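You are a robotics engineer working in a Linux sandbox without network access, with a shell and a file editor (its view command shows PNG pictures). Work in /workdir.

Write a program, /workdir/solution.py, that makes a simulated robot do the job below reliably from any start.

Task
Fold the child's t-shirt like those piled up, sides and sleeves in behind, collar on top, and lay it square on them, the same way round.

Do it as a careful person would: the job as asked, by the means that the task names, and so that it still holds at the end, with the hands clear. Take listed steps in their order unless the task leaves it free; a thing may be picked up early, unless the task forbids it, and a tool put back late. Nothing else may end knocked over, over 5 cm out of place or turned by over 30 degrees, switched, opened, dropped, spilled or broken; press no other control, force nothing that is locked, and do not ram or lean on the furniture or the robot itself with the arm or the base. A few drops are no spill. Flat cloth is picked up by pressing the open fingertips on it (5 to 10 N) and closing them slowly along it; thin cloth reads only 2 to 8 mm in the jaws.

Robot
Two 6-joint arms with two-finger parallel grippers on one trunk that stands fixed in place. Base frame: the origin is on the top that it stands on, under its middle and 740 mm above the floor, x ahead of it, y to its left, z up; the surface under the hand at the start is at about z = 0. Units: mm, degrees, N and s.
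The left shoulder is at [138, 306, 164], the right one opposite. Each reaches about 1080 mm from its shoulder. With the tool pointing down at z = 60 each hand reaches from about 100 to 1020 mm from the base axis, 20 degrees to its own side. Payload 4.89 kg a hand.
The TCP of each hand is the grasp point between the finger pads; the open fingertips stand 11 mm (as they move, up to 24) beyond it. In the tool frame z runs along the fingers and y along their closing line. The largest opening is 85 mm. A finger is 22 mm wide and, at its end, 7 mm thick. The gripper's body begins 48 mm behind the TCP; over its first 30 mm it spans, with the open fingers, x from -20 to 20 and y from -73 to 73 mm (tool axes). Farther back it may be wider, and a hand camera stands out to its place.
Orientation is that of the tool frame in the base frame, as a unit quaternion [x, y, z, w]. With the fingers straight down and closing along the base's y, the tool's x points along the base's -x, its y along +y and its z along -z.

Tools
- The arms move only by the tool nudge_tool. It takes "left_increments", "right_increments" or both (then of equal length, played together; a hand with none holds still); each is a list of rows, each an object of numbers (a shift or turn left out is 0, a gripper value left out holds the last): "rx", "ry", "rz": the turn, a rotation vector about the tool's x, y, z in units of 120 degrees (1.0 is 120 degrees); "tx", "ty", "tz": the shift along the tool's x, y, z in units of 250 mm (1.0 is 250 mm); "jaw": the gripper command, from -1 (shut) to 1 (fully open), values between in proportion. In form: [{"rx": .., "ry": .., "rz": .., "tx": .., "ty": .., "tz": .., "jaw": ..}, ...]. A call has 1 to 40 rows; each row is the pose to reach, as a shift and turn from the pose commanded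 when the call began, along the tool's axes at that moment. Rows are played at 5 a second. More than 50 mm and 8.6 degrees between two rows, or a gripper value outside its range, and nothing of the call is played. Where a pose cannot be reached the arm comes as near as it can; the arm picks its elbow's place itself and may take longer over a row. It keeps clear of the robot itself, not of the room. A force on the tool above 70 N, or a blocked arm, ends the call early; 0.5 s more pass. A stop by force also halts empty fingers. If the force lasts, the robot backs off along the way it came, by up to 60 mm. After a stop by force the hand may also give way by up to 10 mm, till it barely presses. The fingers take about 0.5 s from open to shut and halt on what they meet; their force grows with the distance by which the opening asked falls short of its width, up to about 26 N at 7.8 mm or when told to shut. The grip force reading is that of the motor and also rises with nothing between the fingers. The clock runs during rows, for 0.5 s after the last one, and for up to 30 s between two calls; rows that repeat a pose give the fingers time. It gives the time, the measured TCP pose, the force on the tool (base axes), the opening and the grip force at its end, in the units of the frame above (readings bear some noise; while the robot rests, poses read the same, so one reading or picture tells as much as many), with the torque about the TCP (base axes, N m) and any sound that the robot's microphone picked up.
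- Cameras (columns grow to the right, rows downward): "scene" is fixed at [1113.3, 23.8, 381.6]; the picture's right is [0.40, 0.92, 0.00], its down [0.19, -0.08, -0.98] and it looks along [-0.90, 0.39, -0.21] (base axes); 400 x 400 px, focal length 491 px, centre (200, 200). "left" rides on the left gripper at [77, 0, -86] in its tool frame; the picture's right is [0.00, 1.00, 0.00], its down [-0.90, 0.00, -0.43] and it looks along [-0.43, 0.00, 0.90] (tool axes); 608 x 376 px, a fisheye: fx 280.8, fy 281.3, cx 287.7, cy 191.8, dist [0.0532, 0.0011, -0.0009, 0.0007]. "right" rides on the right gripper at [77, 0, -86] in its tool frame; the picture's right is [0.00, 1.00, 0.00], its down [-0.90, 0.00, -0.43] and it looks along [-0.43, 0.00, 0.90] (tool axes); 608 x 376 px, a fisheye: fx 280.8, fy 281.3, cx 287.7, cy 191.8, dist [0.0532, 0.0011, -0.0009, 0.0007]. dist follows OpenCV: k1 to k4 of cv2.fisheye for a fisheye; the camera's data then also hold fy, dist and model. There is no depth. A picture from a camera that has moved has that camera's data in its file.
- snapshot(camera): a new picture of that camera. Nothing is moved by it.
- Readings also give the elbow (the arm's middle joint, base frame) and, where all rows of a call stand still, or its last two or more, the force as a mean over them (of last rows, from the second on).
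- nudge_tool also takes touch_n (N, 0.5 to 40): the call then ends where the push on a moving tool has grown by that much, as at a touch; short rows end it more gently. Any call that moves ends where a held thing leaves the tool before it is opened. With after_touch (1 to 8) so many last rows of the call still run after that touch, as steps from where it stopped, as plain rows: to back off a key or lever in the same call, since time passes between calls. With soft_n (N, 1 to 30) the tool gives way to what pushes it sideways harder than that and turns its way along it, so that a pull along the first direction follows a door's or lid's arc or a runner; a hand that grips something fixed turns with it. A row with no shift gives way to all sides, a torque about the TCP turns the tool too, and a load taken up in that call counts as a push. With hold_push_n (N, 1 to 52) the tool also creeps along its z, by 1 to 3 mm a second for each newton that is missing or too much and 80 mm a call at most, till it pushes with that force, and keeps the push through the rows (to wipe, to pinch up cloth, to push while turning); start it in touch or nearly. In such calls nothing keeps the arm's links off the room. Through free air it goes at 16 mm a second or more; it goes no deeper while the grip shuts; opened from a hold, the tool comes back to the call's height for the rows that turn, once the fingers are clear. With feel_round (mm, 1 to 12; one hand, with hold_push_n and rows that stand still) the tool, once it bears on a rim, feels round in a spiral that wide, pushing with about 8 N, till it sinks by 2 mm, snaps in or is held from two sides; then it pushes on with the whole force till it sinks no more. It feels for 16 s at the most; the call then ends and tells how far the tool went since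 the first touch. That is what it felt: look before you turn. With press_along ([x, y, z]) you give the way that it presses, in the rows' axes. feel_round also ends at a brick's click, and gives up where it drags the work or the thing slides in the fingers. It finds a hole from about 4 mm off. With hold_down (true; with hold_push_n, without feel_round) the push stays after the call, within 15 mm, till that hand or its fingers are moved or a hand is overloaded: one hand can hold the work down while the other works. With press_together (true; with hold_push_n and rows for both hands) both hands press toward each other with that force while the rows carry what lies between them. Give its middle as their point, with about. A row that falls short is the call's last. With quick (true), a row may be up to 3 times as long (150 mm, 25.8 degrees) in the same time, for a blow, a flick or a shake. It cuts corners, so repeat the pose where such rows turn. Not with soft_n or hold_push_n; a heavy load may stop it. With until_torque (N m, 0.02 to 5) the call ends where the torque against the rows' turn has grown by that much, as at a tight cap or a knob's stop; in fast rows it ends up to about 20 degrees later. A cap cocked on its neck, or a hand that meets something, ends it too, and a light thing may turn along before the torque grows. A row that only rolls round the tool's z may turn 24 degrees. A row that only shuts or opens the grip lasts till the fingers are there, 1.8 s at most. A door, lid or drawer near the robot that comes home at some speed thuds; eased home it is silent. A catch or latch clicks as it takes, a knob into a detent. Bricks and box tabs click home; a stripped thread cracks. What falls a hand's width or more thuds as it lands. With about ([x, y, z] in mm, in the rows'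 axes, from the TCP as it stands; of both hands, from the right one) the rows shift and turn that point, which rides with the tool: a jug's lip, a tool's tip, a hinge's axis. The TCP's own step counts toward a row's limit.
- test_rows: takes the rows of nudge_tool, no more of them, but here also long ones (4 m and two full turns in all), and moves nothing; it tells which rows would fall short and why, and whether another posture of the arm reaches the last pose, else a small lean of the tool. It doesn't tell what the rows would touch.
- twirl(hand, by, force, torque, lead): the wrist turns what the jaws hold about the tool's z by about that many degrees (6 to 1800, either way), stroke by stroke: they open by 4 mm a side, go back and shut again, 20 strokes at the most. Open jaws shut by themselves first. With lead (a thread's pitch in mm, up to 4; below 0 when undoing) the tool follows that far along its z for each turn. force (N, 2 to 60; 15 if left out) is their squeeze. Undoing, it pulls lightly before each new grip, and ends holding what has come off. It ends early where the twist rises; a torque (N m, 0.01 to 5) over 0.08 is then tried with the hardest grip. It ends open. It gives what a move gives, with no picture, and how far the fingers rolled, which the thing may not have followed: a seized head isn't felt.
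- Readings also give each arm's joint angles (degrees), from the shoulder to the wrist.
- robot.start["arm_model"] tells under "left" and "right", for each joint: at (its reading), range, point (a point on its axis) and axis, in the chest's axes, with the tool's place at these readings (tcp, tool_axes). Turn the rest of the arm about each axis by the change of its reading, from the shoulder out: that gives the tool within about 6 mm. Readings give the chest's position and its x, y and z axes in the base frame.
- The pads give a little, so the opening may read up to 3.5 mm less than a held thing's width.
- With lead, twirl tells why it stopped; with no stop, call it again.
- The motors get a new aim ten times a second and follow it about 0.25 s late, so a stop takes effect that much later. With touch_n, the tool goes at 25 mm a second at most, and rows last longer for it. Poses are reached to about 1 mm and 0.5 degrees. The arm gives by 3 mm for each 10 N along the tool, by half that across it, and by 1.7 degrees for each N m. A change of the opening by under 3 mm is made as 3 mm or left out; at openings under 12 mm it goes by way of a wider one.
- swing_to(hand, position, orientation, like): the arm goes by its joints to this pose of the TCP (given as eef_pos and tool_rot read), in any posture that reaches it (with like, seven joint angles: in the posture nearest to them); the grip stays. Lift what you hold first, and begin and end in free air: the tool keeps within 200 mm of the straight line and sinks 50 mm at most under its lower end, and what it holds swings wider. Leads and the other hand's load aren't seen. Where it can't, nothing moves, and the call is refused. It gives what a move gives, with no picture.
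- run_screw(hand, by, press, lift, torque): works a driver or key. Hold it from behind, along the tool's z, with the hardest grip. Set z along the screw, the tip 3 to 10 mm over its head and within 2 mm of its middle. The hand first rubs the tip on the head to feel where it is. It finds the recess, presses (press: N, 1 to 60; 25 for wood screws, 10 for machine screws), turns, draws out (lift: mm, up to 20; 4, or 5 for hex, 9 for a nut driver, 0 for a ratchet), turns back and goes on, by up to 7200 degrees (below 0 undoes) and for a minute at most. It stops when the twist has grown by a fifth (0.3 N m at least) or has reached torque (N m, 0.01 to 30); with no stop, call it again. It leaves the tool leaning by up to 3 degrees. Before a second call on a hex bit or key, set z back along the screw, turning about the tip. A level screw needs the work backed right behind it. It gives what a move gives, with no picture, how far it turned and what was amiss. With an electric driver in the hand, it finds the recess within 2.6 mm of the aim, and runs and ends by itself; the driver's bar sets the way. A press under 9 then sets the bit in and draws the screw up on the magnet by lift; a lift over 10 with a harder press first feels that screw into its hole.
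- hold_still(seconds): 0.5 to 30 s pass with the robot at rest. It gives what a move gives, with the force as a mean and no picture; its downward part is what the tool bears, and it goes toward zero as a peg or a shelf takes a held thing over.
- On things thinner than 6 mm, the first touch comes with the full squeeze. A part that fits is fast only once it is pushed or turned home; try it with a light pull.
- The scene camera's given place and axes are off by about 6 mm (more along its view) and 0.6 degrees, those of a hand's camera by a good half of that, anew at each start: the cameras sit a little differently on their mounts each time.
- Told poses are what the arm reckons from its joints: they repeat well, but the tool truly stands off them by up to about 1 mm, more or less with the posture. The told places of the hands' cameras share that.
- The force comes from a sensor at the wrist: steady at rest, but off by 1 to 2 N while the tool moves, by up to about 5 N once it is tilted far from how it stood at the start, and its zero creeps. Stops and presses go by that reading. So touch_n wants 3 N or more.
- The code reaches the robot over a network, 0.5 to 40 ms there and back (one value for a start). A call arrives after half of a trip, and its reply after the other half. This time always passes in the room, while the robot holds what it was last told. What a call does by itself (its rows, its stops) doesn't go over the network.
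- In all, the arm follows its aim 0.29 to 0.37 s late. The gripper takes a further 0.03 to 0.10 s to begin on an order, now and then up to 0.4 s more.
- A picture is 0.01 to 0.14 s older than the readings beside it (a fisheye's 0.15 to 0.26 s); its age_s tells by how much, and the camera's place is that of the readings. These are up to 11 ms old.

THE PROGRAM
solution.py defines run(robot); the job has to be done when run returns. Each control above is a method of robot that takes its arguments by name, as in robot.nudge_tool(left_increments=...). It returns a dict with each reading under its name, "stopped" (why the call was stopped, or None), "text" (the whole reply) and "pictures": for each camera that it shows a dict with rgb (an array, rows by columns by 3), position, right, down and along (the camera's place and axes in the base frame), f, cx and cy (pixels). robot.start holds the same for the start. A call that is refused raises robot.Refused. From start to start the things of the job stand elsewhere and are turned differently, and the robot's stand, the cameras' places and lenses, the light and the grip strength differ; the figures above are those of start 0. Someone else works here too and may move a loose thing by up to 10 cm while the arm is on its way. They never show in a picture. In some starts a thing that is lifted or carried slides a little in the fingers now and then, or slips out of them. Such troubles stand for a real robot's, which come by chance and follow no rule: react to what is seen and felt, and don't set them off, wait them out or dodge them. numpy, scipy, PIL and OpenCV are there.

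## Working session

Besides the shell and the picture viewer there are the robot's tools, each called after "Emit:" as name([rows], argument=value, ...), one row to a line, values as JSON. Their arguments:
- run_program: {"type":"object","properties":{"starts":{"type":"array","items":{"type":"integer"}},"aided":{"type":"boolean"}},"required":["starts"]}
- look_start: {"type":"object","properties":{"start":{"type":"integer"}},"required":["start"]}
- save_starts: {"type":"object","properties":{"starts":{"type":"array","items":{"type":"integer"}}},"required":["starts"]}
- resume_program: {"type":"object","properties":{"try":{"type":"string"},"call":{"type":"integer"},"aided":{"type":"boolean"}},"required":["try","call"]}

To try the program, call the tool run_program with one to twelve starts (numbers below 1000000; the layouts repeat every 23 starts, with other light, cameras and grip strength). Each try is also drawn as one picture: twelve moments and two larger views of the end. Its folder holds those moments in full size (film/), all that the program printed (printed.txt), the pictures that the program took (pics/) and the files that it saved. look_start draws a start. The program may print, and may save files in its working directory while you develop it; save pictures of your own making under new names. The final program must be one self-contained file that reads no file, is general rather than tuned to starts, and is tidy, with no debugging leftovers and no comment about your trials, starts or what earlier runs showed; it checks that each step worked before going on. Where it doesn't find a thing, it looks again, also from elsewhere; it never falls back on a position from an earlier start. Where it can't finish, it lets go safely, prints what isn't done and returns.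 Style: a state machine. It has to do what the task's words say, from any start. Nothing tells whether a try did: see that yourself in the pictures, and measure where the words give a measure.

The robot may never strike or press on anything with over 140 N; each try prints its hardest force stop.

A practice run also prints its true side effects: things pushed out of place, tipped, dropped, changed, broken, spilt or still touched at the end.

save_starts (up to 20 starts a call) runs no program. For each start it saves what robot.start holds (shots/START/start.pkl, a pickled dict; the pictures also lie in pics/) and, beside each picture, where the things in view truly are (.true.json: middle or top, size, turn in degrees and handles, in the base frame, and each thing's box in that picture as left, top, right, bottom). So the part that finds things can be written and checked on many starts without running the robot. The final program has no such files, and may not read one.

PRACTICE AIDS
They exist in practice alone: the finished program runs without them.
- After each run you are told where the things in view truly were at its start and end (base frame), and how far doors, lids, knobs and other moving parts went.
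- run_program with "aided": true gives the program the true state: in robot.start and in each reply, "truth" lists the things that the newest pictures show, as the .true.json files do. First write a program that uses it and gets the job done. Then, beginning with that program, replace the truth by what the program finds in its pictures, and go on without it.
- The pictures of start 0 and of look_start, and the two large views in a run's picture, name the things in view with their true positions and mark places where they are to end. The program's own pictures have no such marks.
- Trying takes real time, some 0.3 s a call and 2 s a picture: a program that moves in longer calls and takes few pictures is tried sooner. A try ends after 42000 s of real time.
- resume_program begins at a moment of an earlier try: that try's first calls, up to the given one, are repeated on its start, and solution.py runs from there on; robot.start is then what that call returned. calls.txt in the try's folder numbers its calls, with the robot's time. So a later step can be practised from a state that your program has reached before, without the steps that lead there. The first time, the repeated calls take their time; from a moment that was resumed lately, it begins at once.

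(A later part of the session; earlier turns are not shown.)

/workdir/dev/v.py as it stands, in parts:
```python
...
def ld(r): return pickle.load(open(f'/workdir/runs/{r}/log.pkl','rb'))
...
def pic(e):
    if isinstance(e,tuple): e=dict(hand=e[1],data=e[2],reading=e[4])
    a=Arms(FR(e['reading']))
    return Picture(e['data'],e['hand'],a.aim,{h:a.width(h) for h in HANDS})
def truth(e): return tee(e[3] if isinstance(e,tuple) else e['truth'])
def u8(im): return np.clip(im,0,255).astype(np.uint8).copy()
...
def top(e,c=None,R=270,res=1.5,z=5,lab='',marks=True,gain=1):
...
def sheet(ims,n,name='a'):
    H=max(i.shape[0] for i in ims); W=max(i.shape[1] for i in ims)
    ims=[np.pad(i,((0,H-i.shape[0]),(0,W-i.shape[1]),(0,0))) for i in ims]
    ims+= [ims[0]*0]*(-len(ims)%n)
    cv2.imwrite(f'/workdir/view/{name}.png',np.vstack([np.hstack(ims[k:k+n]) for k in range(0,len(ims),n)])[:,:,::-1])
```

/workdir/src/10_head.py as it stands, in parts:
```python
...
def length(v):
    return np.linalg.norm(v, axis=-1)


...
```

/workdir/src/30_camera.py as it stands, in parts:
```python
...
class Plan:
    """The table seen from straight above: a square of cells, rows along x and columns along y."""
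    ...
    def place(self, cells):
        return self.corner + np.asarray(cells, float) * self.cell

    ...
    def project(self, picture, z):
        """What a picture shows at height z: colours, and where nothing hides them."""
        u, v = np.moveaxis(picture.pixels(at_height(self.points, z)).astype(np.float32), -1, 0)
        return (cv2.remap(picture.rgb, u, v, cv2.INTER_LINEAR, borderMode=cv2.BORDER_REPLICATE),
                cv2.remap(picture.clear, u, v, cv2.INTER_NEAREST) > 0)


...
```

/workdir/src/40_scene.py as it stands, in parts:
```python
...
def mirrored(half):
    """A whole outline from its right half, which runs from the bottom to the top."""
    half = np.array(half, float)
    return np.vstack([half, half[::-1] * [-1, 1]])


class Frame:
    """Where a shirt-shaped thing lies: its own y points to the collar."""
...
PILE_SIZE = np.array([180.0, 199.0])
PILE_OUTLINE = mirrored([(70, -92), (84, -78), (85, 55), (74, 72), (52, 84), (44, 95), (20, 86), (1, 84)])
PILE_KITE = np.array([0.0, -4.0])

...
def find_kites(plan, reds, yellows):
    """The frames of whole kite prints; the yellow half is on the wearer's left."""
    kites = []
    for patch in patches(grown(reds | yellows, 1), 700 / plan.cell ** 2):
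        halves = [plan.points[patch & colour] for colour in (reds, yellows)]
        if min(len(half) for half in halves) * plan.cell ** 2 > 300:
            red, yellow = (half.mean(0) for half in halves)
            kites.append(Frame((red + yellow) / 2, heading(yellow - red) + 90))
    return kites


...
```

```bash
cd /workdir; cat dev/e4.py dev/v.py dev/t5.py
```

```text
def snap(arms, h):
    d = arms.robot.snapshot(camera=h)["pictures"][h]
    return Picture(d, h, {k: arms.measured(k) for k in HANDS}, {k: arms.width(k) for k in HANDS})

def look(arms, c, h="left", z=480):
    arms.travel({h: pose((c[0] + 10, c[1]), z, 0, (10, 0)), OTHER[h]: parked(OTHER[h])}, dict.fromkeys(HANDS, OPEN))
    snap(arms, h)
    return tee(arms.robot.truth)

def pinch(arms, g, w0=45., depth=0.5, lift=20):
    arms.travel({h: raised(p, 22) for h, p in g.items()}, dict.fromkeys(g, w0))
    ws = [w0, w0, w0 * .75, w0 * .5, w0 * .25, 0, 0, 0, 0, 0]
    dz = [6, 0, 0, 0, 0, 0, .1, .2, .3, lift]
    rows = {}
    for h, p in g.items():
        z = orientation(p).apply([0, 0, 1]); low = 11 * math.sin(math.radians(length(p[4:])))
        rows[h] = np.array([np.r_[p[:3] + z * (FINGERTIP - finger_reach(w)) + [0, 0, depth + low + d], p[3:]] for w, d in zip(ws, dz)])
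    s = arms.play(rows, dict.fromkeys(g, ws))
    if s: dlog("pinch stop", s)

def best_grips(plan, hands=HANDS):
    """plan(hand, flip) -> key poses"""
    best = None
    for flips in itertools.product((-360, -180, 0, 180, 360), repeat=2):
        keys = {h: plan(h, f) for h, f in zip(HANDS, flips)}
        m = room(rows_through(keys))
        sc = min(m, 40) - 0.02 * sum(abs(keys[h][0][3]) for h in HANDS)
        if best is None or sc > best[0]: best = sc, m, keys
    dlog("room", best[1], [best[2][h][0].round() for h in HANDS])
    return best[2]

def spread(arms, pts, closing, c, d, L, drag=110, extra=25):
    """pts: hand->xy, closing: hand->angle; lay along direction d"""
    n = left_of(d); n = n if n[1] > 0 else -n
    sep = length(pts["left"] - pts["right"]); rot = wrap(heading(n) - heading(pts["left"] - pts["right"]))
    top = c - d * (L / 2 + drag); end = c + d * L / 2
    def plan(h, f):
        y = closing[h] - 90 + f
        return [pose(pts[h], 0, y), pose(pts[h], 140, y), pose(top + SIDE[h] * n * (sep - 20) / 2, L + 50, y + rot), pose(end + SIDE[h] * n * sep / 2, 10, y + rot)]
    keys = best_grips(plan)
    pinch(arms, {h: keys[h][0] for h in HANDS})
    arms.move({h: keys[h][1:3] for h in HANDS})
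    arms.move({h: [keys[h][2] + np.r_[SIDE[h] * n * (10 + extra), 0, 0, 0, 0]] for h in HANDS}, shift=5, touch_n=3)
    sep = length(arms.aim["left"][:2] - arms.aim["right"][:2]) - 6; dlog("sep", sep)
    for h in ("left", "right", "scene"): arms.robot.snapshot(camera=h)
    arms.move({h: [pose(top + SIDE[h] * n * sep / 2, L + 10, keys[h][2][3]), pose(end + SIDE[h] * n * sep / 2, 8, keys[h][2][3])] for h in HANDS}, shift=35)
    a = arms.aim
    arms.play({h: np.array([a[h] + np.r_[d * k + SIDE[h] * n * k * .5, z, 0, 0, 0] for k, z in ((0.2, 0), (0.4, 0), (3, 2), (10, 12), (15, 45), (15, 85))]) for h in HANDS}, dict.fromkeys(HANDS, 45))

def run(robot):
    robot = Spy(robot); arms = Arms(robot); n = start_no()
    robot.snapshot(camera="left"); t = tee(robot.truth); K = np.array(t["own_corners"])[:, :2]
    if n in (3, 18):
        a, b = sorted(K[:2], key=lambda p: -p[1]); u = unit(a - b); v = left_of(u); v = v * np.sign(v @ (np.array(t["neck"][:2]) - a))
        pts = dict(left=a - 20 * u + 20 * v, right=b + 20 * u + 20 * v); cl = dict.fromkeys(HANDS, heading(v))
        c, d = (np.array([370., 90]), towards(155)) if n == 3 else (np.array([340., -100]), towards(20))
        spread(arms, pts, cl, c, d, 370)
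    if n == 0:
        a, b = K[1], K[2]
        pts = dict(left=np.array([445., 35]), right=np.array([222., 48])); 
    look(arms, c); look(arms, c, "right", 380)
import sys; sys.path.insert(0,'/workdir')
import glob
exec(''.join(open(f).read() for f in sorted(glob.glob('/workdir/src/*.py'))))
import pickle
def ld(r): return pickle.load(open(f'/workdir/runs/{r}/log.pkl','rb'))
def tee(truth):
    for t in truth or []:
        if t["name"] == "small t-shirt": return t
class FR:
    def __init__(s,r): s.start=r
def pic(e):
    if isinstance(e,tuple): e=dict(hand=e[1],data=e[2],reading=e[4])
    a=Arms(FR(e['reading']))
    return Picture(e['data'],e['hand'],a.aim,{h:a.width(h) for h in HANDS})
def truth(e): return tee(e[3] if isinstance(e,tuple) else e['truth'])
def u8(im): return np.clip(im,0,255).astype(np.uint8).copy()
def px(plan,p): return tuple(int(round(v)) for v in plan.cells(np.asarray(p)[:2])[::-1])
def poly(im,plan,P,c=(255,255,0),closed=True): cv2.polylines(im,[(plan.cells(P)[:,::-1]*8).round().astype(np.int32)],closed,c,1,cv2.LINE_AA,shift=3)
def top(e,c=None,R=270,res=1.5,z=5,lab='',marks=True,gain=1):
    t=truth(e); P=pic(e)
    if c is None: c=t['centre']
    pl=Plan(c,R,res); im,ok=pl.project(P,z); im=u8(im*gain*np.where(ok,1,.6)[...,None])
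    if t and marks:
        for p,n in zip(t['own_corners']+[t['neck']],['h0','h1','s2','s3','n']):
            u=px(pl,p); cv2.circle(im,u,2,(255,255,0),-1); cv2.putText(im,n,u,0,.4,(255,255,255))
    cv2.putText(im,str(lab),(3,15),0,.5,(255,255,0))
    return im,pl
def sheet(ims,n,name='a'):
    H=max(i.shape[0] for i in ims); W=max(i.shape[1] for i in ims)
    ims=[np.pad(i,((0,H-i.shape[0]),(0,W-i.shape[1]),(0,0))) for i in ims]
    ims+= [ims[0]*0]*(-len(ims)%n)
    cv2.imwrite(f'/workdir/view/{name}.png',np.vstack([np.hstack(ims[k:k+n]) for k in range(0,len(ims),n)])[:,:,::-1])
from v import *
import json,time
ims=[]
for s in range(23):
    d=pickle.load(open(f'../shots/{s}/start.pkl','rb'))
    th={}
    for c in ['left','right','scene']:
        for t in json.load(open(f'../shots/{s}/pics/000_{c}.true.json'))['things']: th[t['name']]=t
    P=[pic(dict(hand=h,data=d['pictures'][h],reading=d)) for h in HANDS]
    t0=time.time()
    known=np.array([(60,420),(60,-420),(0,0),th['small t-shirt']['centre'][:2]])
    T=find_table(P,known)
    f=[find_pile(p,41,(500,0),750) for p in P]
    tp=th.get('folded t-shirt')
    print(s,[(round(heading(n)),o) for n,o in T],[x and (x[0].origin.round().tolist(),round(x[0].collar-90),round(x[1],2),x[0].own(x[2][:2]).round().tolist()) for x in f],tp and (tp['centre'],tp['yaw']),'%.1fs'%(time.time()-t0))
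for r in ['005_start5','005_start11']:
    L=ld(r); P=[pic(e) for e in L]
    print([(round(heading(n)),o) for n,o in find_table(P[:2],np.array([(60,420),(60,-420),(0,0)]))])
    c,a={'005_start5':((330,-500),42),'005_start11':((385,43),116)}[r]
    for k in (1,4):
        im,pl=top(L[k],c,140,.8,35,marks=False); F=Frame(c,a)
        poly(im,pl,F.place(mirrored([(90,-99.5),(90,99.5)])),(255,0,0))
        x=find_pile(P[k],41,c,200); print(x[0].origin,x[0].collar,x[1],x[0].own(x[2][:2])); poly(im,pl,x[0].place(PILE_OUTLINE))
        ims.append(im)
sheet(ims,4)
```

```bash
cd /workdir; sed -i 's/heading(yellow - red) + 90/heading(yellow - red) - 90/' src/40_scene.py; cd dev; python t5.py
```

```text
0 [(45, np.float64(866.0)), (135, np.float64(314.0)), (-45, np.float64(478.0))] [None, None] ([708.0, 291.0, 30.0], 42.0) 1.4s
1 [(44, np.float64(862.0)), (-46, np.float64(462.0))] [None, ([669.0, 311.0], 57, np.float64(0.75), [9.0, -9.0])] ([671.0, 316.0, 10.0], 55.0) 1.3s
2 [(-45, np.float64(478.0))] [None, None] ([687.0, 338.0, 10.0], 52.0) 1.5s
3 [(44, np.float64(850.0)), (-46, np.float64(454.0))] [None, None] ([705.0, 286.0, 10.0], 52.0) 1.2s
4 [(45, np.float64(854.0)), (135, np.float64(314.0)), (-45, np.float64(486.0))] [None, None] ([719.0, 300.0, 10.0], 37.0) 1.4s
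5 [(45, np.float64(458.0)), (-45, np.float64(718.0))] [None, ([331.0, -507.0], -51, np.float64(0.77), [1.0, -8.0])] ([326.0, -500.0, 10.0], -49.0) 1.9s
6 [(44, np.float64(426.0)), (-46, np.float64(858.0))] [None, None] ([393.0, -634.0, 10.0], -48.0) 1.7s
7 [(45, np.float64(870.0)), (-45, np.float64(474.0))] [None, ([696.0, 309.0], 36, np.float64(0.42), [11.0, -8.0])] None 1.3s
8 [(46, np.float64(870.0)), (-44, np.float64(478.0))] [None, ([667.0, 336.0], 46, np.float64(0.4), [11.0, -10.0])] ([663.0, 332.0, 10.0], 46.0) 1.7s
9 [(45, np.float64(406.0)), (-45, np.float64(866.0))] [None, ([397.0, -605.0], -45, np.float64(0.97), [8.0, -8.0])] ([401.0, -604.0, 10.0], -46.0) 2.0s
10 [(45, np.float64(854.0)), (-45, np.float64(470.0))] [None, None] ([705.0, 279.0, 10.0], 53.0) 1.3s
11 [(47, np.float64(466.0))] [None, ([385.0, 45.0], 26, np.float64(1.0), [5.0, -10.0])] ([388.0, 38.0, 10.0], 25.0) 1.6s
12 [(45, np.float64(498.0)), (-45, np.float64(718.0))] [([331.0, -476.0], -47, np.float64(0.71), [7.0, -16.0]), ([330.0, -489.0], -48, np.float64(0.73), [2.0, -9.0])] ([325.0, -487.0, 10.0], -47.0) 1.9s
13 [(45, np.float64(470.0)), (-45, np.float64(478.0))] [([417.0, 64.0], 46, np.float64(0.91), [-4.0, -19.0]), ([422.0, 57.0], 47, np.float64(1.0), [4.0, -9.0])] ([420.0, 55.0, 10.0], 46.0) 1.8s
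14 [(45, np.float64(850.0)), (135, np.float64(306.0)), (-45, np.float64(482.0))] [None, None] None 1.2s
15 [(45, np.float64(406.0)), (-45, np.float64(866.0))] [None, ([392.0, -608.0], -61, np.float64(1.0), [3.0, -8.0])] ([387.0, -606.0, 10.0], -63.0) 1.9s
16 [(45, np.float64(866.0)), (135, np.float64(314.0)), (-45, np.float64(470.0))] [None, None] None 1.7s
17 [(45, np.float64(474.0)), (-45, np.float64(714.0))] [([287.0, -486.0], -53, np.float64(0.49), [7.0, -18.0]), ([284.0, -494.0], -55, np.float64(0.84), [1.0, -10.0])] ([281.0, -496.0, 10.0], -54.0) 2.5s
18 [(45, np.float64(450.0)), (-45, np.float64(710.0))] [None, None] ([290.0, -487.0, 10.0], -43.0) 2.1s
19 [(44, np.float64(474.0)), (-46, np.float64(722.0))] [None, None] ([306.0, -485.0, 10.0], -36.0) 1.9s
20 [(45, np.float64(438.0)), (-45, np.float64(866.0))] [None, ([397.0, -602.0], -49, np.float64(1.0), [7.0, -9.0])] ([396.0, -601.0, 10.0], -50.0) 1.7s
21 [(42, np.float64(498.0)), (-48, np.float64(818.0))] [None, ([384.0, -528.0], -30, np.float64(0.75), [3.0, -8.0])] ([382.0, -528.0, 10.0], -30.0) 1.8s
22 [(46, np.float64(438.0)), (-44, np.float64(710.0))] [None, ([297.0, -508.0], -32, np.float64(0.98), [3.0, -9.0])] ([288.0, -503.0, 10.0], -33.0) 1.3s
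[(45, np.float64(470.0)), (-135, np.float64(322.0)), (-45, np.float64(714.0))]Traceback (most recent call last):
  File "/workdir/dev/t5.py", line 23, in <module>
    x=find_pile(P[k],41,c,200); print(x[0].origin,x[0].collar,x[1],x[0].own(x[2][:2])); poly(im,pl,x[0].place(PILE_OUTLINE))
                                      ~^^^
TypeError: 'NoneType' object is not subscriptable
```

View /workdir/view/a.png

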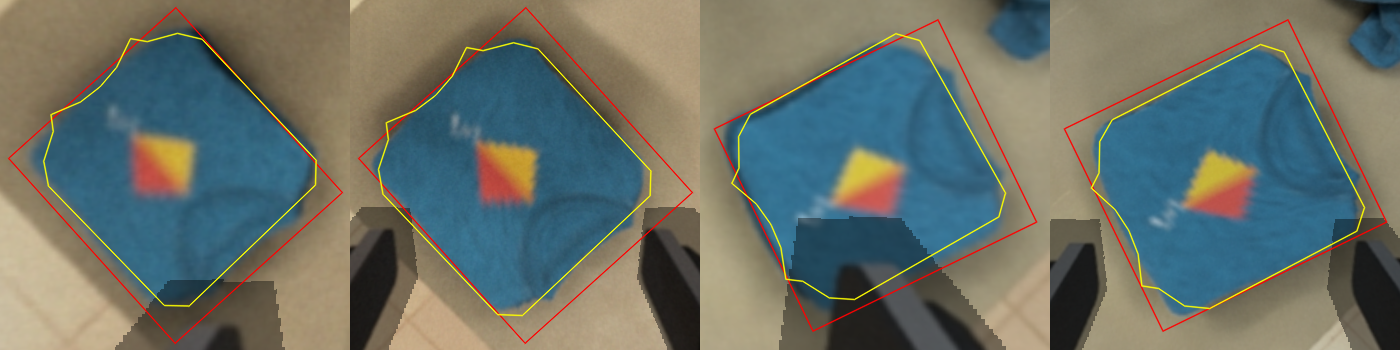

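```bash
cd /workdir/dev; cat > t6.py <<'E'
from v import *
import json
ims=[]
for r,s in [('005_start5',5),('005_start11',11)]:
    L=ld(r); P=[pic(e) for e in L]
    th={}
    for c in ['left','right','scene']:
        for t in json.load(open(f'../shots/{s}/pics/000_{c}.true.json'))['things']: th[t['name']]=t
    print(th.keys(), th['folded t-shirt'])
    for k in (1,4):
        e=L[k]; tt=e[3]
        tp=[t for t in tt if t['name']=='folded t-shirt'][0]; print(tp['centre'],tp['yaw'],tp['size'],P[k].place)
        F=Frame(tp['centre'][:2],tp['yaw']+90)
        pl=Plan((0,0),130,.5); own=pl.points[...,::-1]*[1,-1]; 
        pl2=Plan((0,0),130,.5); pl2.points=F.place(own)
        im,ok=pl2.project(P[k],35); im=u8(im*1.3)
        for g in range(-120,121,20):
            q=int((g+130)*2); im[q,:]=im[q,:]*.8+40; im[:,q]=im[:,q]*.8+40
        cv2.polylines(im,[((PILE_OUTLINE*[1,-1]+130)*2).astype(np.int32)],True,(255,255,0))
        ims.append(im)
sheet(ims,2)
E
python t6.py
```

```text
dict_keys(['small t-shirt', 'folded t-shirt']) {'name': 'folded t-shirt', 'centre': [326.0, -500.0, 10.0], 'size': [180.0, 199.0, 20.0], 'yaw': -49.0, 'tilt': 0, 'foot_top_z': [-2.0, 22.0], 'box': [94, 269, 185, 290]}Traceback (most recent call last):
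  File "/workdir/dev/t6.py", line 12, in <module>
    tp=[t for t in tt if t['name']=='folded t-shirt'][0]; print(tp['centre'],tp['yaw'],tp['size'],P[k].place)
       ~~~~~~~~~~~~~~~~~~~~~~~~~~~~~~~~~~~~~~~~~~~~~~^^^
IndexError: list index out of range
```

View /workdir/view/a.png

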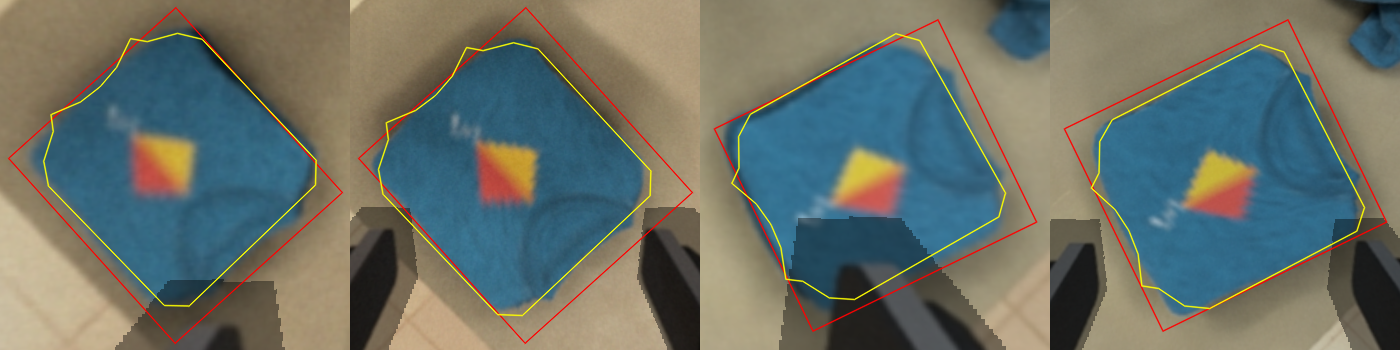

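```bash
cd /workdir/dev; python - <<'E'
from v import *
for r in ['005_start5','005_start11']:
    L=ld(r)
    for k,e in enumerate(L[:5]): print(r,k,e[0],e[1],[(t['name'],t['centre'],t.get('yaw'),t.get('size'),t.get('foot_top_z')) for t in e[3]])
E
cat ../runs/005_start5/printed.txt | tail -20; ls ../runs/005_start5
```

```text
005_start5 0  left [('small t-shirt', [522.0, -255.0, 32.0], None, None, None)]
005_start5 1  right [('small t-shirt', [522.0, -255.0, 32.0], None, None, None)]
005_start5 2  left [('small t-shirt', [522.0, -255.0, 32.0], None, None, None)]
005_start5 3  right [('small t-shirt', [522.0, -255.0, 32.0], None, None, None)]
005_start5 4  right [('small t-shirt', [522.0, -255.0, 32.0], None, None, None), ('folded t-shirt', [330.0, -500.0, 30.0], -48.0, [180.0, 199.0, 20.0], [20.0, 41.0]), ('folded t-shirt', [326.0, -500.0, 10.0], -49.0, [180.0, 199.0, 20.0], [-2.0, 22.0])]
005_start11 0  left [('small t-shirt', [189.0, 210.0, 32.0], None, None, None)]
005_start11 1  right [('small t-shirt', [189.0, 210.0, 32.0], None, None, None)]
005_start11 2  left [('small t-shirt', [189.0, 210.0, 32.0], None, None, None)]
005_start11 3  right [('small t-shirt', [189.0, 210.0, 32.0], None, None, None)]
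005_start11 4  right [('small t-shirt', [189.0, 210.0, 32.0], None, None, None), ('folded t-shirt', [385.0, 43.0, 30.0], 26.0, [180.0, 199.0, 20.0], [20.0, 41.0]), ('folded t-shirt', [388.0, 38.0, 10.0], 25.0, [180.0, 199.0, 20.0], [-2.0, 22.0])]
abs 1798550010.6507788
           t=2.9 real=7  | l [330.2, 220.2, 520.5] w85.2 g0 F[0.3, 0.0, -0.3] | r [329.6, -220.4, 519.9] w85.2 g0 F[0.3, 0.1, 0.6]
snap 0 left  3.9s
snap 1 right  2.6s
           t=4.5 real=17  | l [300.3, 220.6, 480.7] w85.2 g0 F[0.7, -1.2, -0.5] | r [299.9, -220.2, 480.3] w85.2 g0 F[0.6, 0.6, 2.3]
snap 2 left  2.5s
snap 3 right  2.7s
           t=7.0 real=28  | l [399.8, 400.0, 450.6] w85.2 g0 F[0.1, -0.4, 0.3] | r [325.3, -500.1, 200.3] w85.2 g0 F[0.7, 0.3, 1.4]
snap 4 right  2.6s
           t=10.2 real=38  | l [400.2, 450.1, 450.6] w85.2 g0 F[-0.2, 0.5, 0.4] | r [399.3, -0.0, 200.0] w85.2 g0 F[-0.4, -0.5, 0.2]
           t=11.7 real=41  | l [400.3, 449.9, 450.6] w85.2 g0 F[-0.2, 0.1, 0.4] | r [399.3, 0.1, 30.3] w85.2 g0 F[0.5, 0.6, 0.7]
touch85    t=14.8 real=48 stopped in row 13 (right hand): the force on the tool changed by as much as was asked; the commanded pose now lies on the row's line, as far along as the tool got | l [400.3, 449.9, 450.6] w85.2 g0 F[-0.1, 0.3, 0.4] | r [399.2, 0.1, 10.5] w85.2 g0 F[0.6, 0.3, 1.4]
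           t=16.3 real=52  | l [400.3, 449.9, 450.6] w85.2 g0 F[-0.2, 0.6, 0.7] | r [399.7, -0.5, 30.2] w45.2 g0 F[0.2, 0.1, -0.5]
touch45    t=18.1 real=56 stopped in row 7 (right hand): the force on the tool changed by as much as was asked; the commanded pose now lies on the row's line, as far along as the tool got | l [400.3, 449.9, 450.6] w85.2 g0 F[-0.3, 0.5, 0.3] | r [400.2, -0.3, 21.7] w45.2 g0 F[0.7, 0.3, 0.9]
           t=19.7 real=59  | l [400.3, 449.9, 450.6] w85.2 g0 F[0.0, 0.3, 0.8] | r [400.3, -0.3, 30.3] w0.0 g28 F[0.3, -0.1, -0.2]
touch0     t=21.3 real=63 stopped in row 5 (right hand): the force on the tool changed by as much as was asked; the commanded pose now lies on the row's line, as far along as the tool got | l [400.3, 449.9, 450.6] w85.2 g0 F[-0.2, 0.2, 1.0] | r [400.4, 0.0, 24.0] w0.0 g28 F[0.9, 0.4, 1.3]
abs 1798550073.9630778
calls.txt
film
film.png
log.pkl
pics
printed.txt
solution.py
```

```bash
cd /workdir/dev; sed -i 's/e=L\[k\]; tt=e\[3\]/e=L[4]; tt=e[3]/' t6.py; python t6.py
```

```text
dict_keys(['small t-shirt', 'folded t-shirt']) {'name': 'folded t-shirt', 'centre': [326.0, -500.0, 10.0], 'size': [180.0, 199.0, 20.0], 'yaw': -49.0, 'tilt': 0, 'foot_top_z': [-2.0, 22.0], 'box': [94, 269, 185, 290]}
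[330.0, -500.0, 30.0] -48.0 [180.0, 199.0, 20.0] [ 286.5 -221.   626.8]
[330.0, -500.0, 30.0] -48.0 [180.0, 199.0, 20.0] [ 273.5 -501.4  302.7]
dict_keys(['small t-shirt', 'folded t-shirt']) {'name': 'folded t-shirt', 'centre': [388.0, 38.0, 10.0], 'size': [180.0, 199.0, 20.0], 'yaw': 25.0, 'tilt': 0, 'foot_top_z': [-2.0, 22.0], 'box': [3, 303, 116, 348]}
[385.0, 43.0, 30.0] 26.0 [180.0, 199.0, 20.0] [ 286.1 -219.3  626.6]
[385.0, 43.0, 30.0] 26.0 [180.0, 199.0, 20.0] [335.3  38.9 302.6]
```

View /workdir/view/a.png

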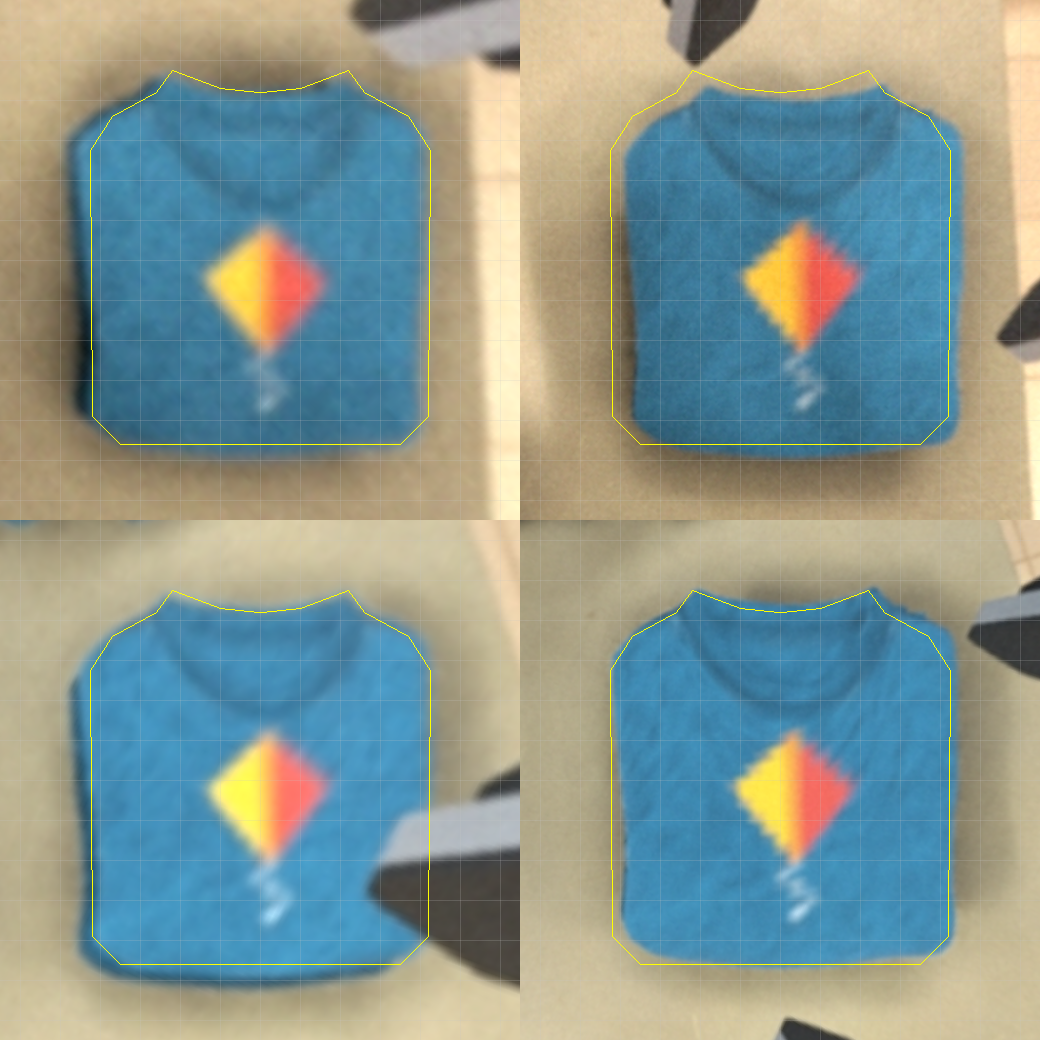

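```bash
cd /workdir; python - <<'E'
import re
s=open('src/40_scene.py').read()
s=s.replace("mirrored([(70, -92), (84, -78), (85, 55), (74, 72), (52, 84), (44, 95), (20, 86), (1, 84)])","mirrored([(68, -94), (82, -83), (85, 58), (76, 73), (52, 83), (45, 92), (20, 84), (1, 82)])")
s=s.replace("np.array([0.0, -4.0])","np.array([0.0, -10.0])").replace("on the wearer's left","on the wearer's right")
open('src/40_scene.py','w').write(s)
E
cd dev; python - <<'E'
from v import *
ims=[]
for s in [0,1,2,3,5,6,17,18]:
    L=ld(f'006_start{s}')
    for k in (0,4):
        if k<len(L): ims.append(top(L[k],None,300,1.7,5,f'{s}:{k} open {truth(L[k])["lies_open"]}',gain=1.2)[0])
sheet(ims,4)
L=ld('007_start3'); sheet([top(L[k],None,280,.8,5,k,gain=1.3)[0] for k in (4,5)],2,'b')
E
```

```text
(no output)
```

View /workdir/view/a.png

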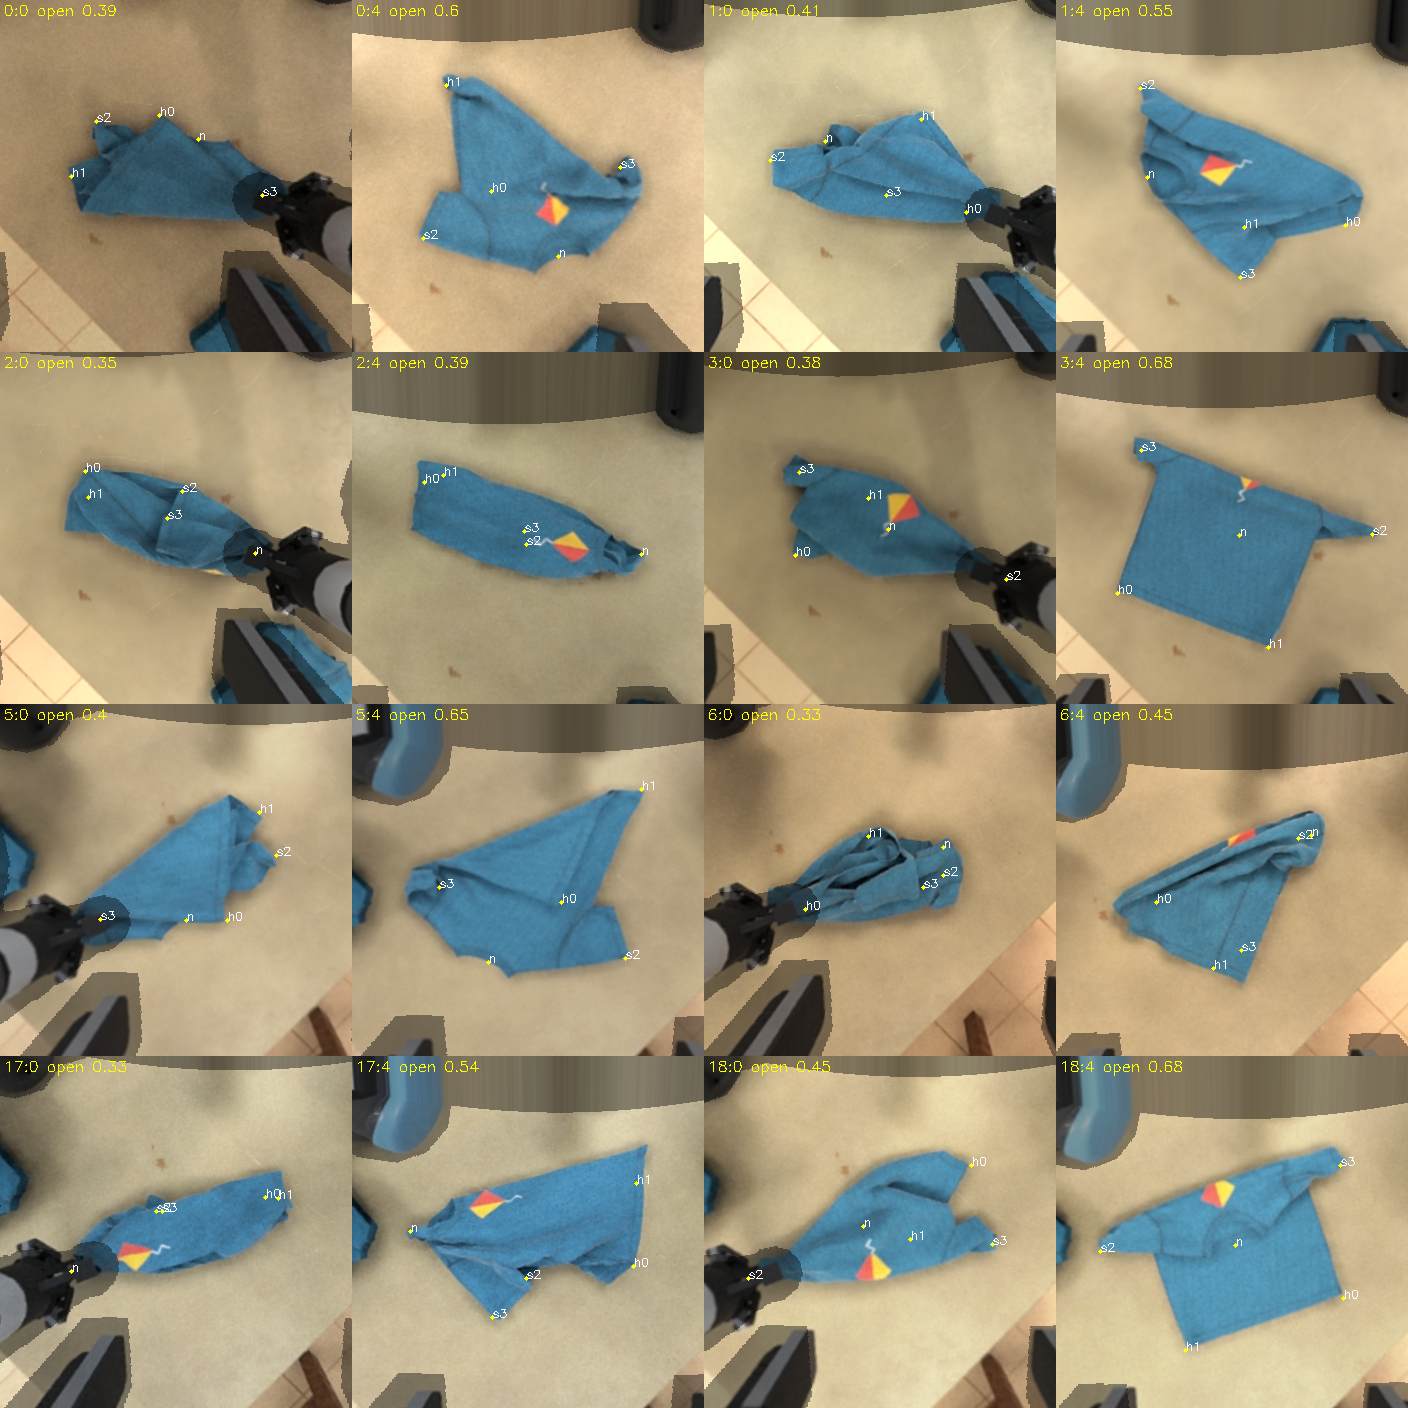

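View /workdir/view/b.png

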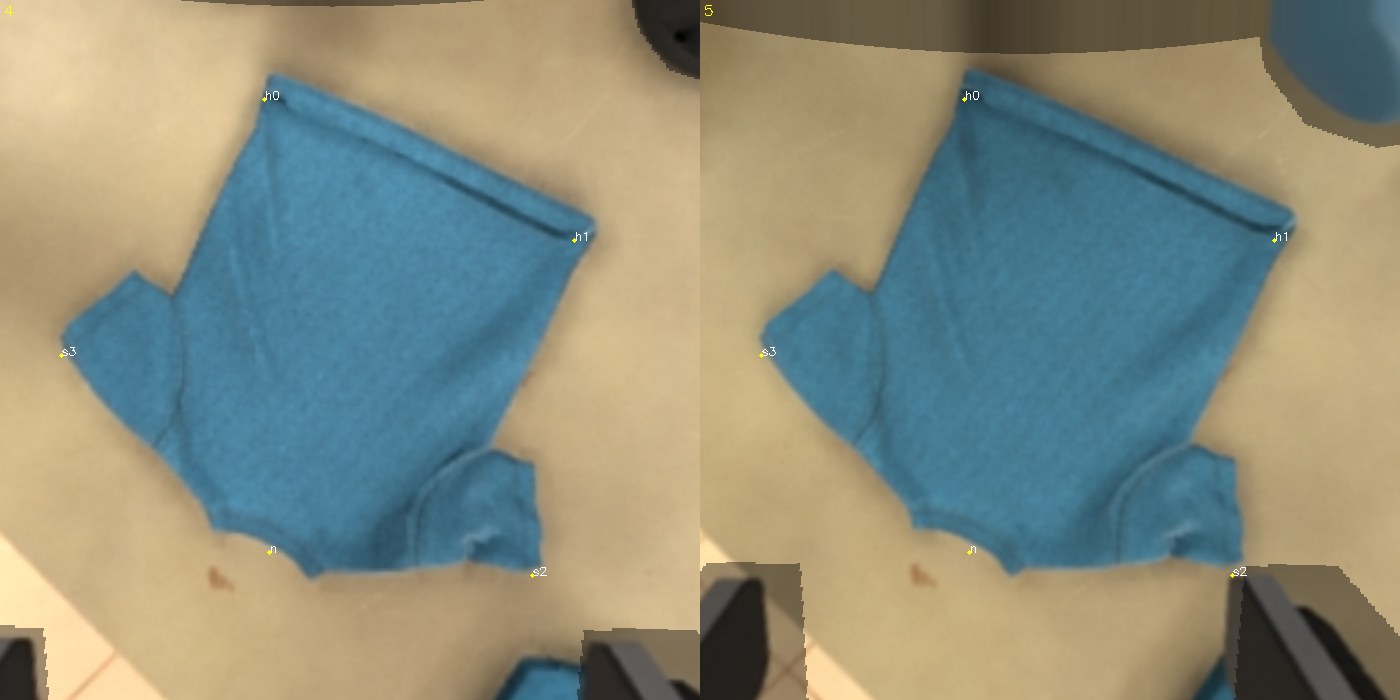

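```bash
cd /workdir/dev; cat e3.py | head -70; python - <<'E'
from v import *
ims=[]
for r in ['005_start0','005_start23','005_start5','005_start11']:
    L=ld(r)
    for k,e in enumerate(L):
        t=truth(e)
        if t is None: continue
        P=pic(e); d=length(P.place[:2]-t['centre'][:2]); print(r,k,P.place.round(),round(d),t['own_corners'],t['neck'])
        if d<260: ims.append(top(e,None,170,.75,5,f'{r}:{k}',gain=1.3)[0])
sheet(ims[:6],3)
E
```

```text
def show(b):
    t = tee(b.log[-1][3])
    if t: print("   TRUE", t["own_corners"], t["neck"], t["lies_open"], t["top_z"])
    return t

def look(b, c, h="left"):
    o = OTHER[h]; s = 1 if o == "left" else -1
    g = {}
    for k, goal in ((h, ((c[0] + 20, c[1], 450), down(0, -10))), (o, ((420, s * 480, 420), down(0, -10)))):
        p = b.cmd[k][0]
        g[k] = [(p + [0, 0, 4], None), (P3(p, max(p[2], 120)), None), goal]
    b.move(jaw=85, tag="look", **g)
    cam = b.snap(h, "look")
    return cam, show(b)

def stretch_lay(b, c, d, start_sep, max_sep, yaw, L=330, drag=100):
    d = unit(d); n = np.array([-d[1], d[0]]); n = n if n[1] > 0 else -n
    top = c - d * (L / 2 + drag); sg = {"left": 1, "right": -1}
    b.move(tag="lift", **{h: [(P3(b.cmd[h][0], 160), None), (P3(top + sg[h] * n * start_sep / 2, L + 90), down(yaw[h]))] for h in HANDS})
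    b.move(tag="stretch", step=10, opts=dict(touch_n=3), **{h: (P3(top + sg[h] * n * max_sep / 2, L + 90), None) for h in HANDS})
    sep = np.linalg.norm(b.pose("left")[0] - b.pose("right")[0]); print("sep", sep)
    b.snap("scene", "hang"); show(b); b.snap("left", "hang")
    sep -= 8
    b.move(tag="lay", step=35, **{h: [(P3(top + sg[h] * n * sep / 2, L + 30), None), (P3(c + d * L / 2 + sg[h] * n * sep / 2, 32), None)] for h in HANDS})
    b.jaws(left=45, right=45)

def run(robot):
    b = Bot(robot); n = start_no(); t = tee(robot.start["truth"])
    K = np.array(t["own_corners"])[:, :2]; c = np.array(t["centre"][:2]); neck = np.array(t["neck"][:2])
    try:
        if n in (22, 45, 19, 42):
            g = {}
            for h, k in (("left", 3), ("right", 2)):
                r = unit(K[k] - c); a = ang(r) + (90 if n in (45, 42) else 0)
                g[h] = (K[k] - r * 18, wrap(a + (60 if h == "left" else -60), 180) - (60 if h == "left" else -60))
            print(g)
            pinch(b, **g)
            b.snap("left"); b.snap("right")
            d = dirv(180 + 20) if n in (22, 45) else dirv(20)
            rot = 20 + 90 - ang(g["left"][0] - g["right"][0])
            yaw = {h: wrap(g[h][1] + wrap(rot)) for h in HANDS}; print(yaw)
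            stretch_lay(b, np.array([350., -90]), d, 280, 460, yaw)
            look(b, (350, -90)); look(b, (350, -90), "right")
        else:
            A = n % 23 in (0, 1, 2, 3, 4)
            h = "left" if A else "right"; o = OTHER[h]; s = 1 if A else -1
            C = np.array([390., 90]) if A else np.array([350., -80])
            k = {0: K[3], 1: K[0], 2: neck, 3: K[2], 5: K[3], 6: K[0], 17: neck, 18: K[2]}[n]
            r = unit(k - c); p = k - r * 18
            a = wrap(ang(r), 180)
            pinch(b, **{h: (p, a)})
            d = dirv(70) if A else dirv(-70)
            b.move(tag="lift", **{h: [(P3(p, 300), None), (P3(C - d * 180, 470), down(wrap(ang(d), 180)))], o: ((420, -s * 520, 420), down(0, -10))})
            b.move(tag="lay", **{h: (P3(C + d * 240, 34), None)})
            b.move(tag="look", **{o: ((C[0] + 20, C[1] - s * 40, 420), down(0, -10))})
            cam = b.snap(o, "line"); show(b)
            pts = quick_mask(cam, C); hp = b.cmd[h][0][:2]
            tip = pts[np.argmax(np.linalg.norm(pts - hp, axis=1))]
            r = unit(tip - pts[np.linalg.norm(pts - tip, axis=1) < 50].mean(0))
            a = wrap(ang(r) - s * 60, 180) + s * 60
            pinch(b, **{o: (tip - r * 22, a)})
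            b.snap(o)
            sep = np.linalg.norm(tip - r * 22 - hp)
            yaw = {h: wrap(ang(d), 180), o: wrap(ang(d) - a, 180) + a}
            stretch_lay(b, C, dirv(ang(d) + s * 90), sep - 30, 500, yaw, L=260, drag=100)
            look(b, C)
    finally:
        b.save()
005_start0 0 [348. 130. 453.] 74 [[497.0, 128.0, 2.0], [445.0, 101.0, 11.0], [312.0, 120.0, 1.0], [468.0, 18.0, 1.0]] [376.0, 24.0, 2.0]
005_start0 1 [332. 189. 122.] 128 [[496.0, 128.0, 2.0], [442.0, 96.0, 11.0], [304.0, 126.0, 4.0], [467.0, 13.0, 1.0]] [367.0, 20.0, 2.0]
005_start0 2 [377.  34. 116.] 52 [[496.0, 128.0, 2.0], [442.0, 96.0, 11.0], [304.0, 126.0, 4.0], [467.0, 13.0, 1.0]] [367.0, 20.0, 2.0]
005_start0 3 [406. 277. 479.] 375 [[512.0, -42.0, 211.0], [454.0, -143.0, 82.0], [387.0, -134.0, 61.0], [480.0, -106.0, 260.0]] [350.0, -60.0, 210.0]
005_start0 4 [359. -88. 480.] 60 [[513.0, -43.0, 211.0], [448.0, -129.0, 78.0], [381.0, -118.0, 59.0], [478.0, -105.0, 258.0]] [349.0, -53.0, 212.0]Traceback (most recent call last):
  File "<stdin>", line 8, in <module>
  File "/workdir/dev/v.py", line 14, in pic
    return Picture(e['data'],e['hand'],a.aim,{h:a.width(h) for h in HANDS})
  File "<string>", line 283, in __init__
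KeyError: 'dist'
```

View /workdir/view/a.png

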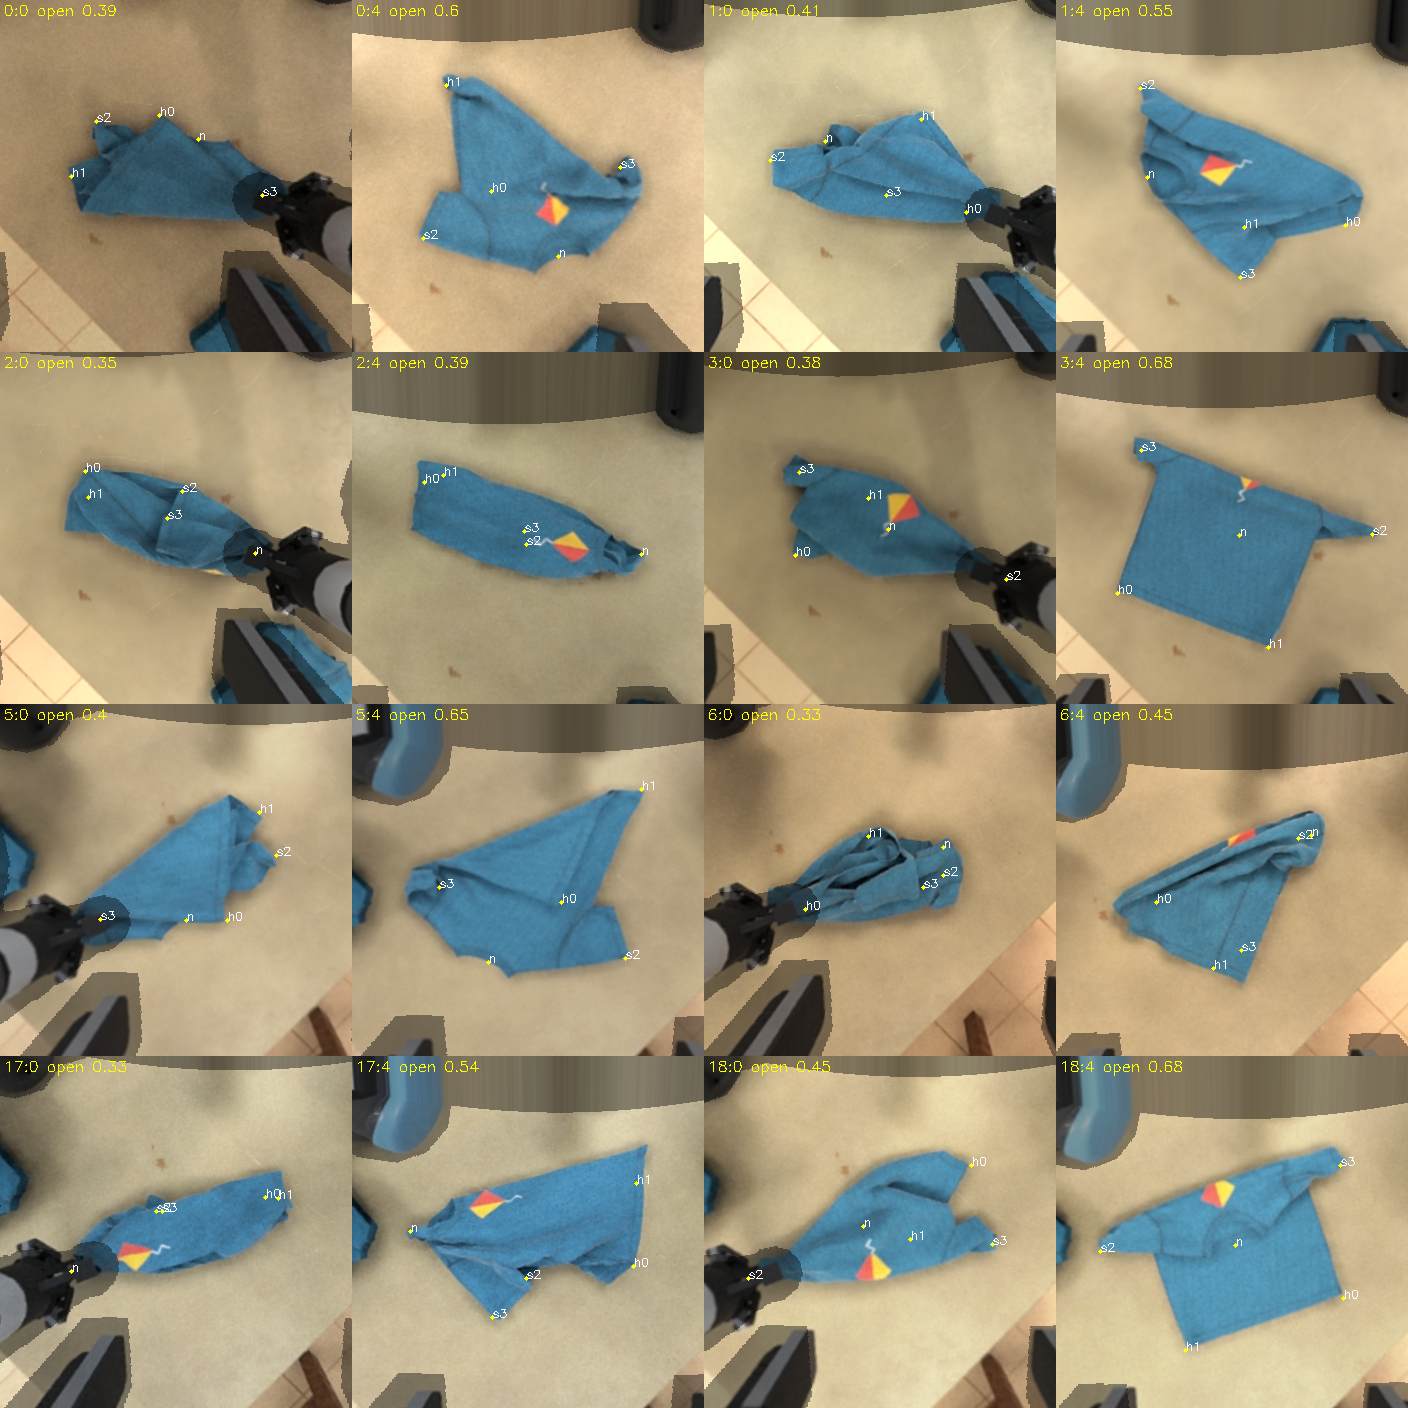

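```bash
cd /workdir/dev; cat >> v.py <<'E'
def shot(s,h):
    import json
    d=pickle.load(open(f'/workdir/shots/{s}/start.pkl','rb')); th={}
    for c in ['left','right','scene']:
        for t in json.load(open(f'/workdir/shots/{s}/pics/000_{c}.true.json'))['things']: th[t['name']]=t
    return dict(hand=h,data=d['pictures'][h],reading=d,truth=list(th.values()))
def hand_of(e): return e[1] if isinstance(e,tuple) else e['hand']
E
rm -f ../view/a.png; python - <<'E'
from v import *
ims=[]
for s in [0,3,7,13]:
    e=shot(s,'left' if s<11 else 'right'); ims.append(top(e,None,170,.97,5,f'{s}',gain=1.3)[0])
for s in [22,45,19,42]:
    try:
        L=ld(f'006_start{s}'); e=[e for e in L if hand_of(e)!='scene'][-1]; print(s,len(L)); ims.append(top(e,None,300,1.71,5,f'{s}',gain=1.2)[0])
    except Exception as x: print(s,x)
sheet(ims,4)
E
tail -n 8 ../runs/006_start{22,45,19,42}/printed.txt | cut -c1-260
```

```text
22 list index out of range
45 list index out of range
19 list index out of range
42 list index out of range
==> ../runs/006_start22/printed.txt <==
  File "solution.py", line 79, in play
    r = s.robot.nudge_tool(**args, **kw)
           ~~~~~~~~~~~~^^
Refused: row 1 steps farther than a row can; nothing moved

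==> ../runs/006_start45/printed.txt <==
  File "solution.py", line 79, in play
    r = s.robot.nudge_tool(**args, **kw)
           ~~~~~~~~~~~~^^
Refused: row 1 steps farther than a row can; nothing moved

==> ../runs/006_start19/printed.txt <==
  File "solution.py", line 79, in play
    r = s.robot.nudge_tool(**args, **kw)
           ~~~~~~~~~~~~^^
Refused: row 1 steps farther than a row can; nothing moved

==> ../runs/006_start42/printed.txt <==
  File "solution.py", line 79, in play
    r = s.robot.nudge_tool(**args, **kw)
           ~~~~~~~~~~~~^^
Refused: row 1 steps farther than a row can; nothing moved
```

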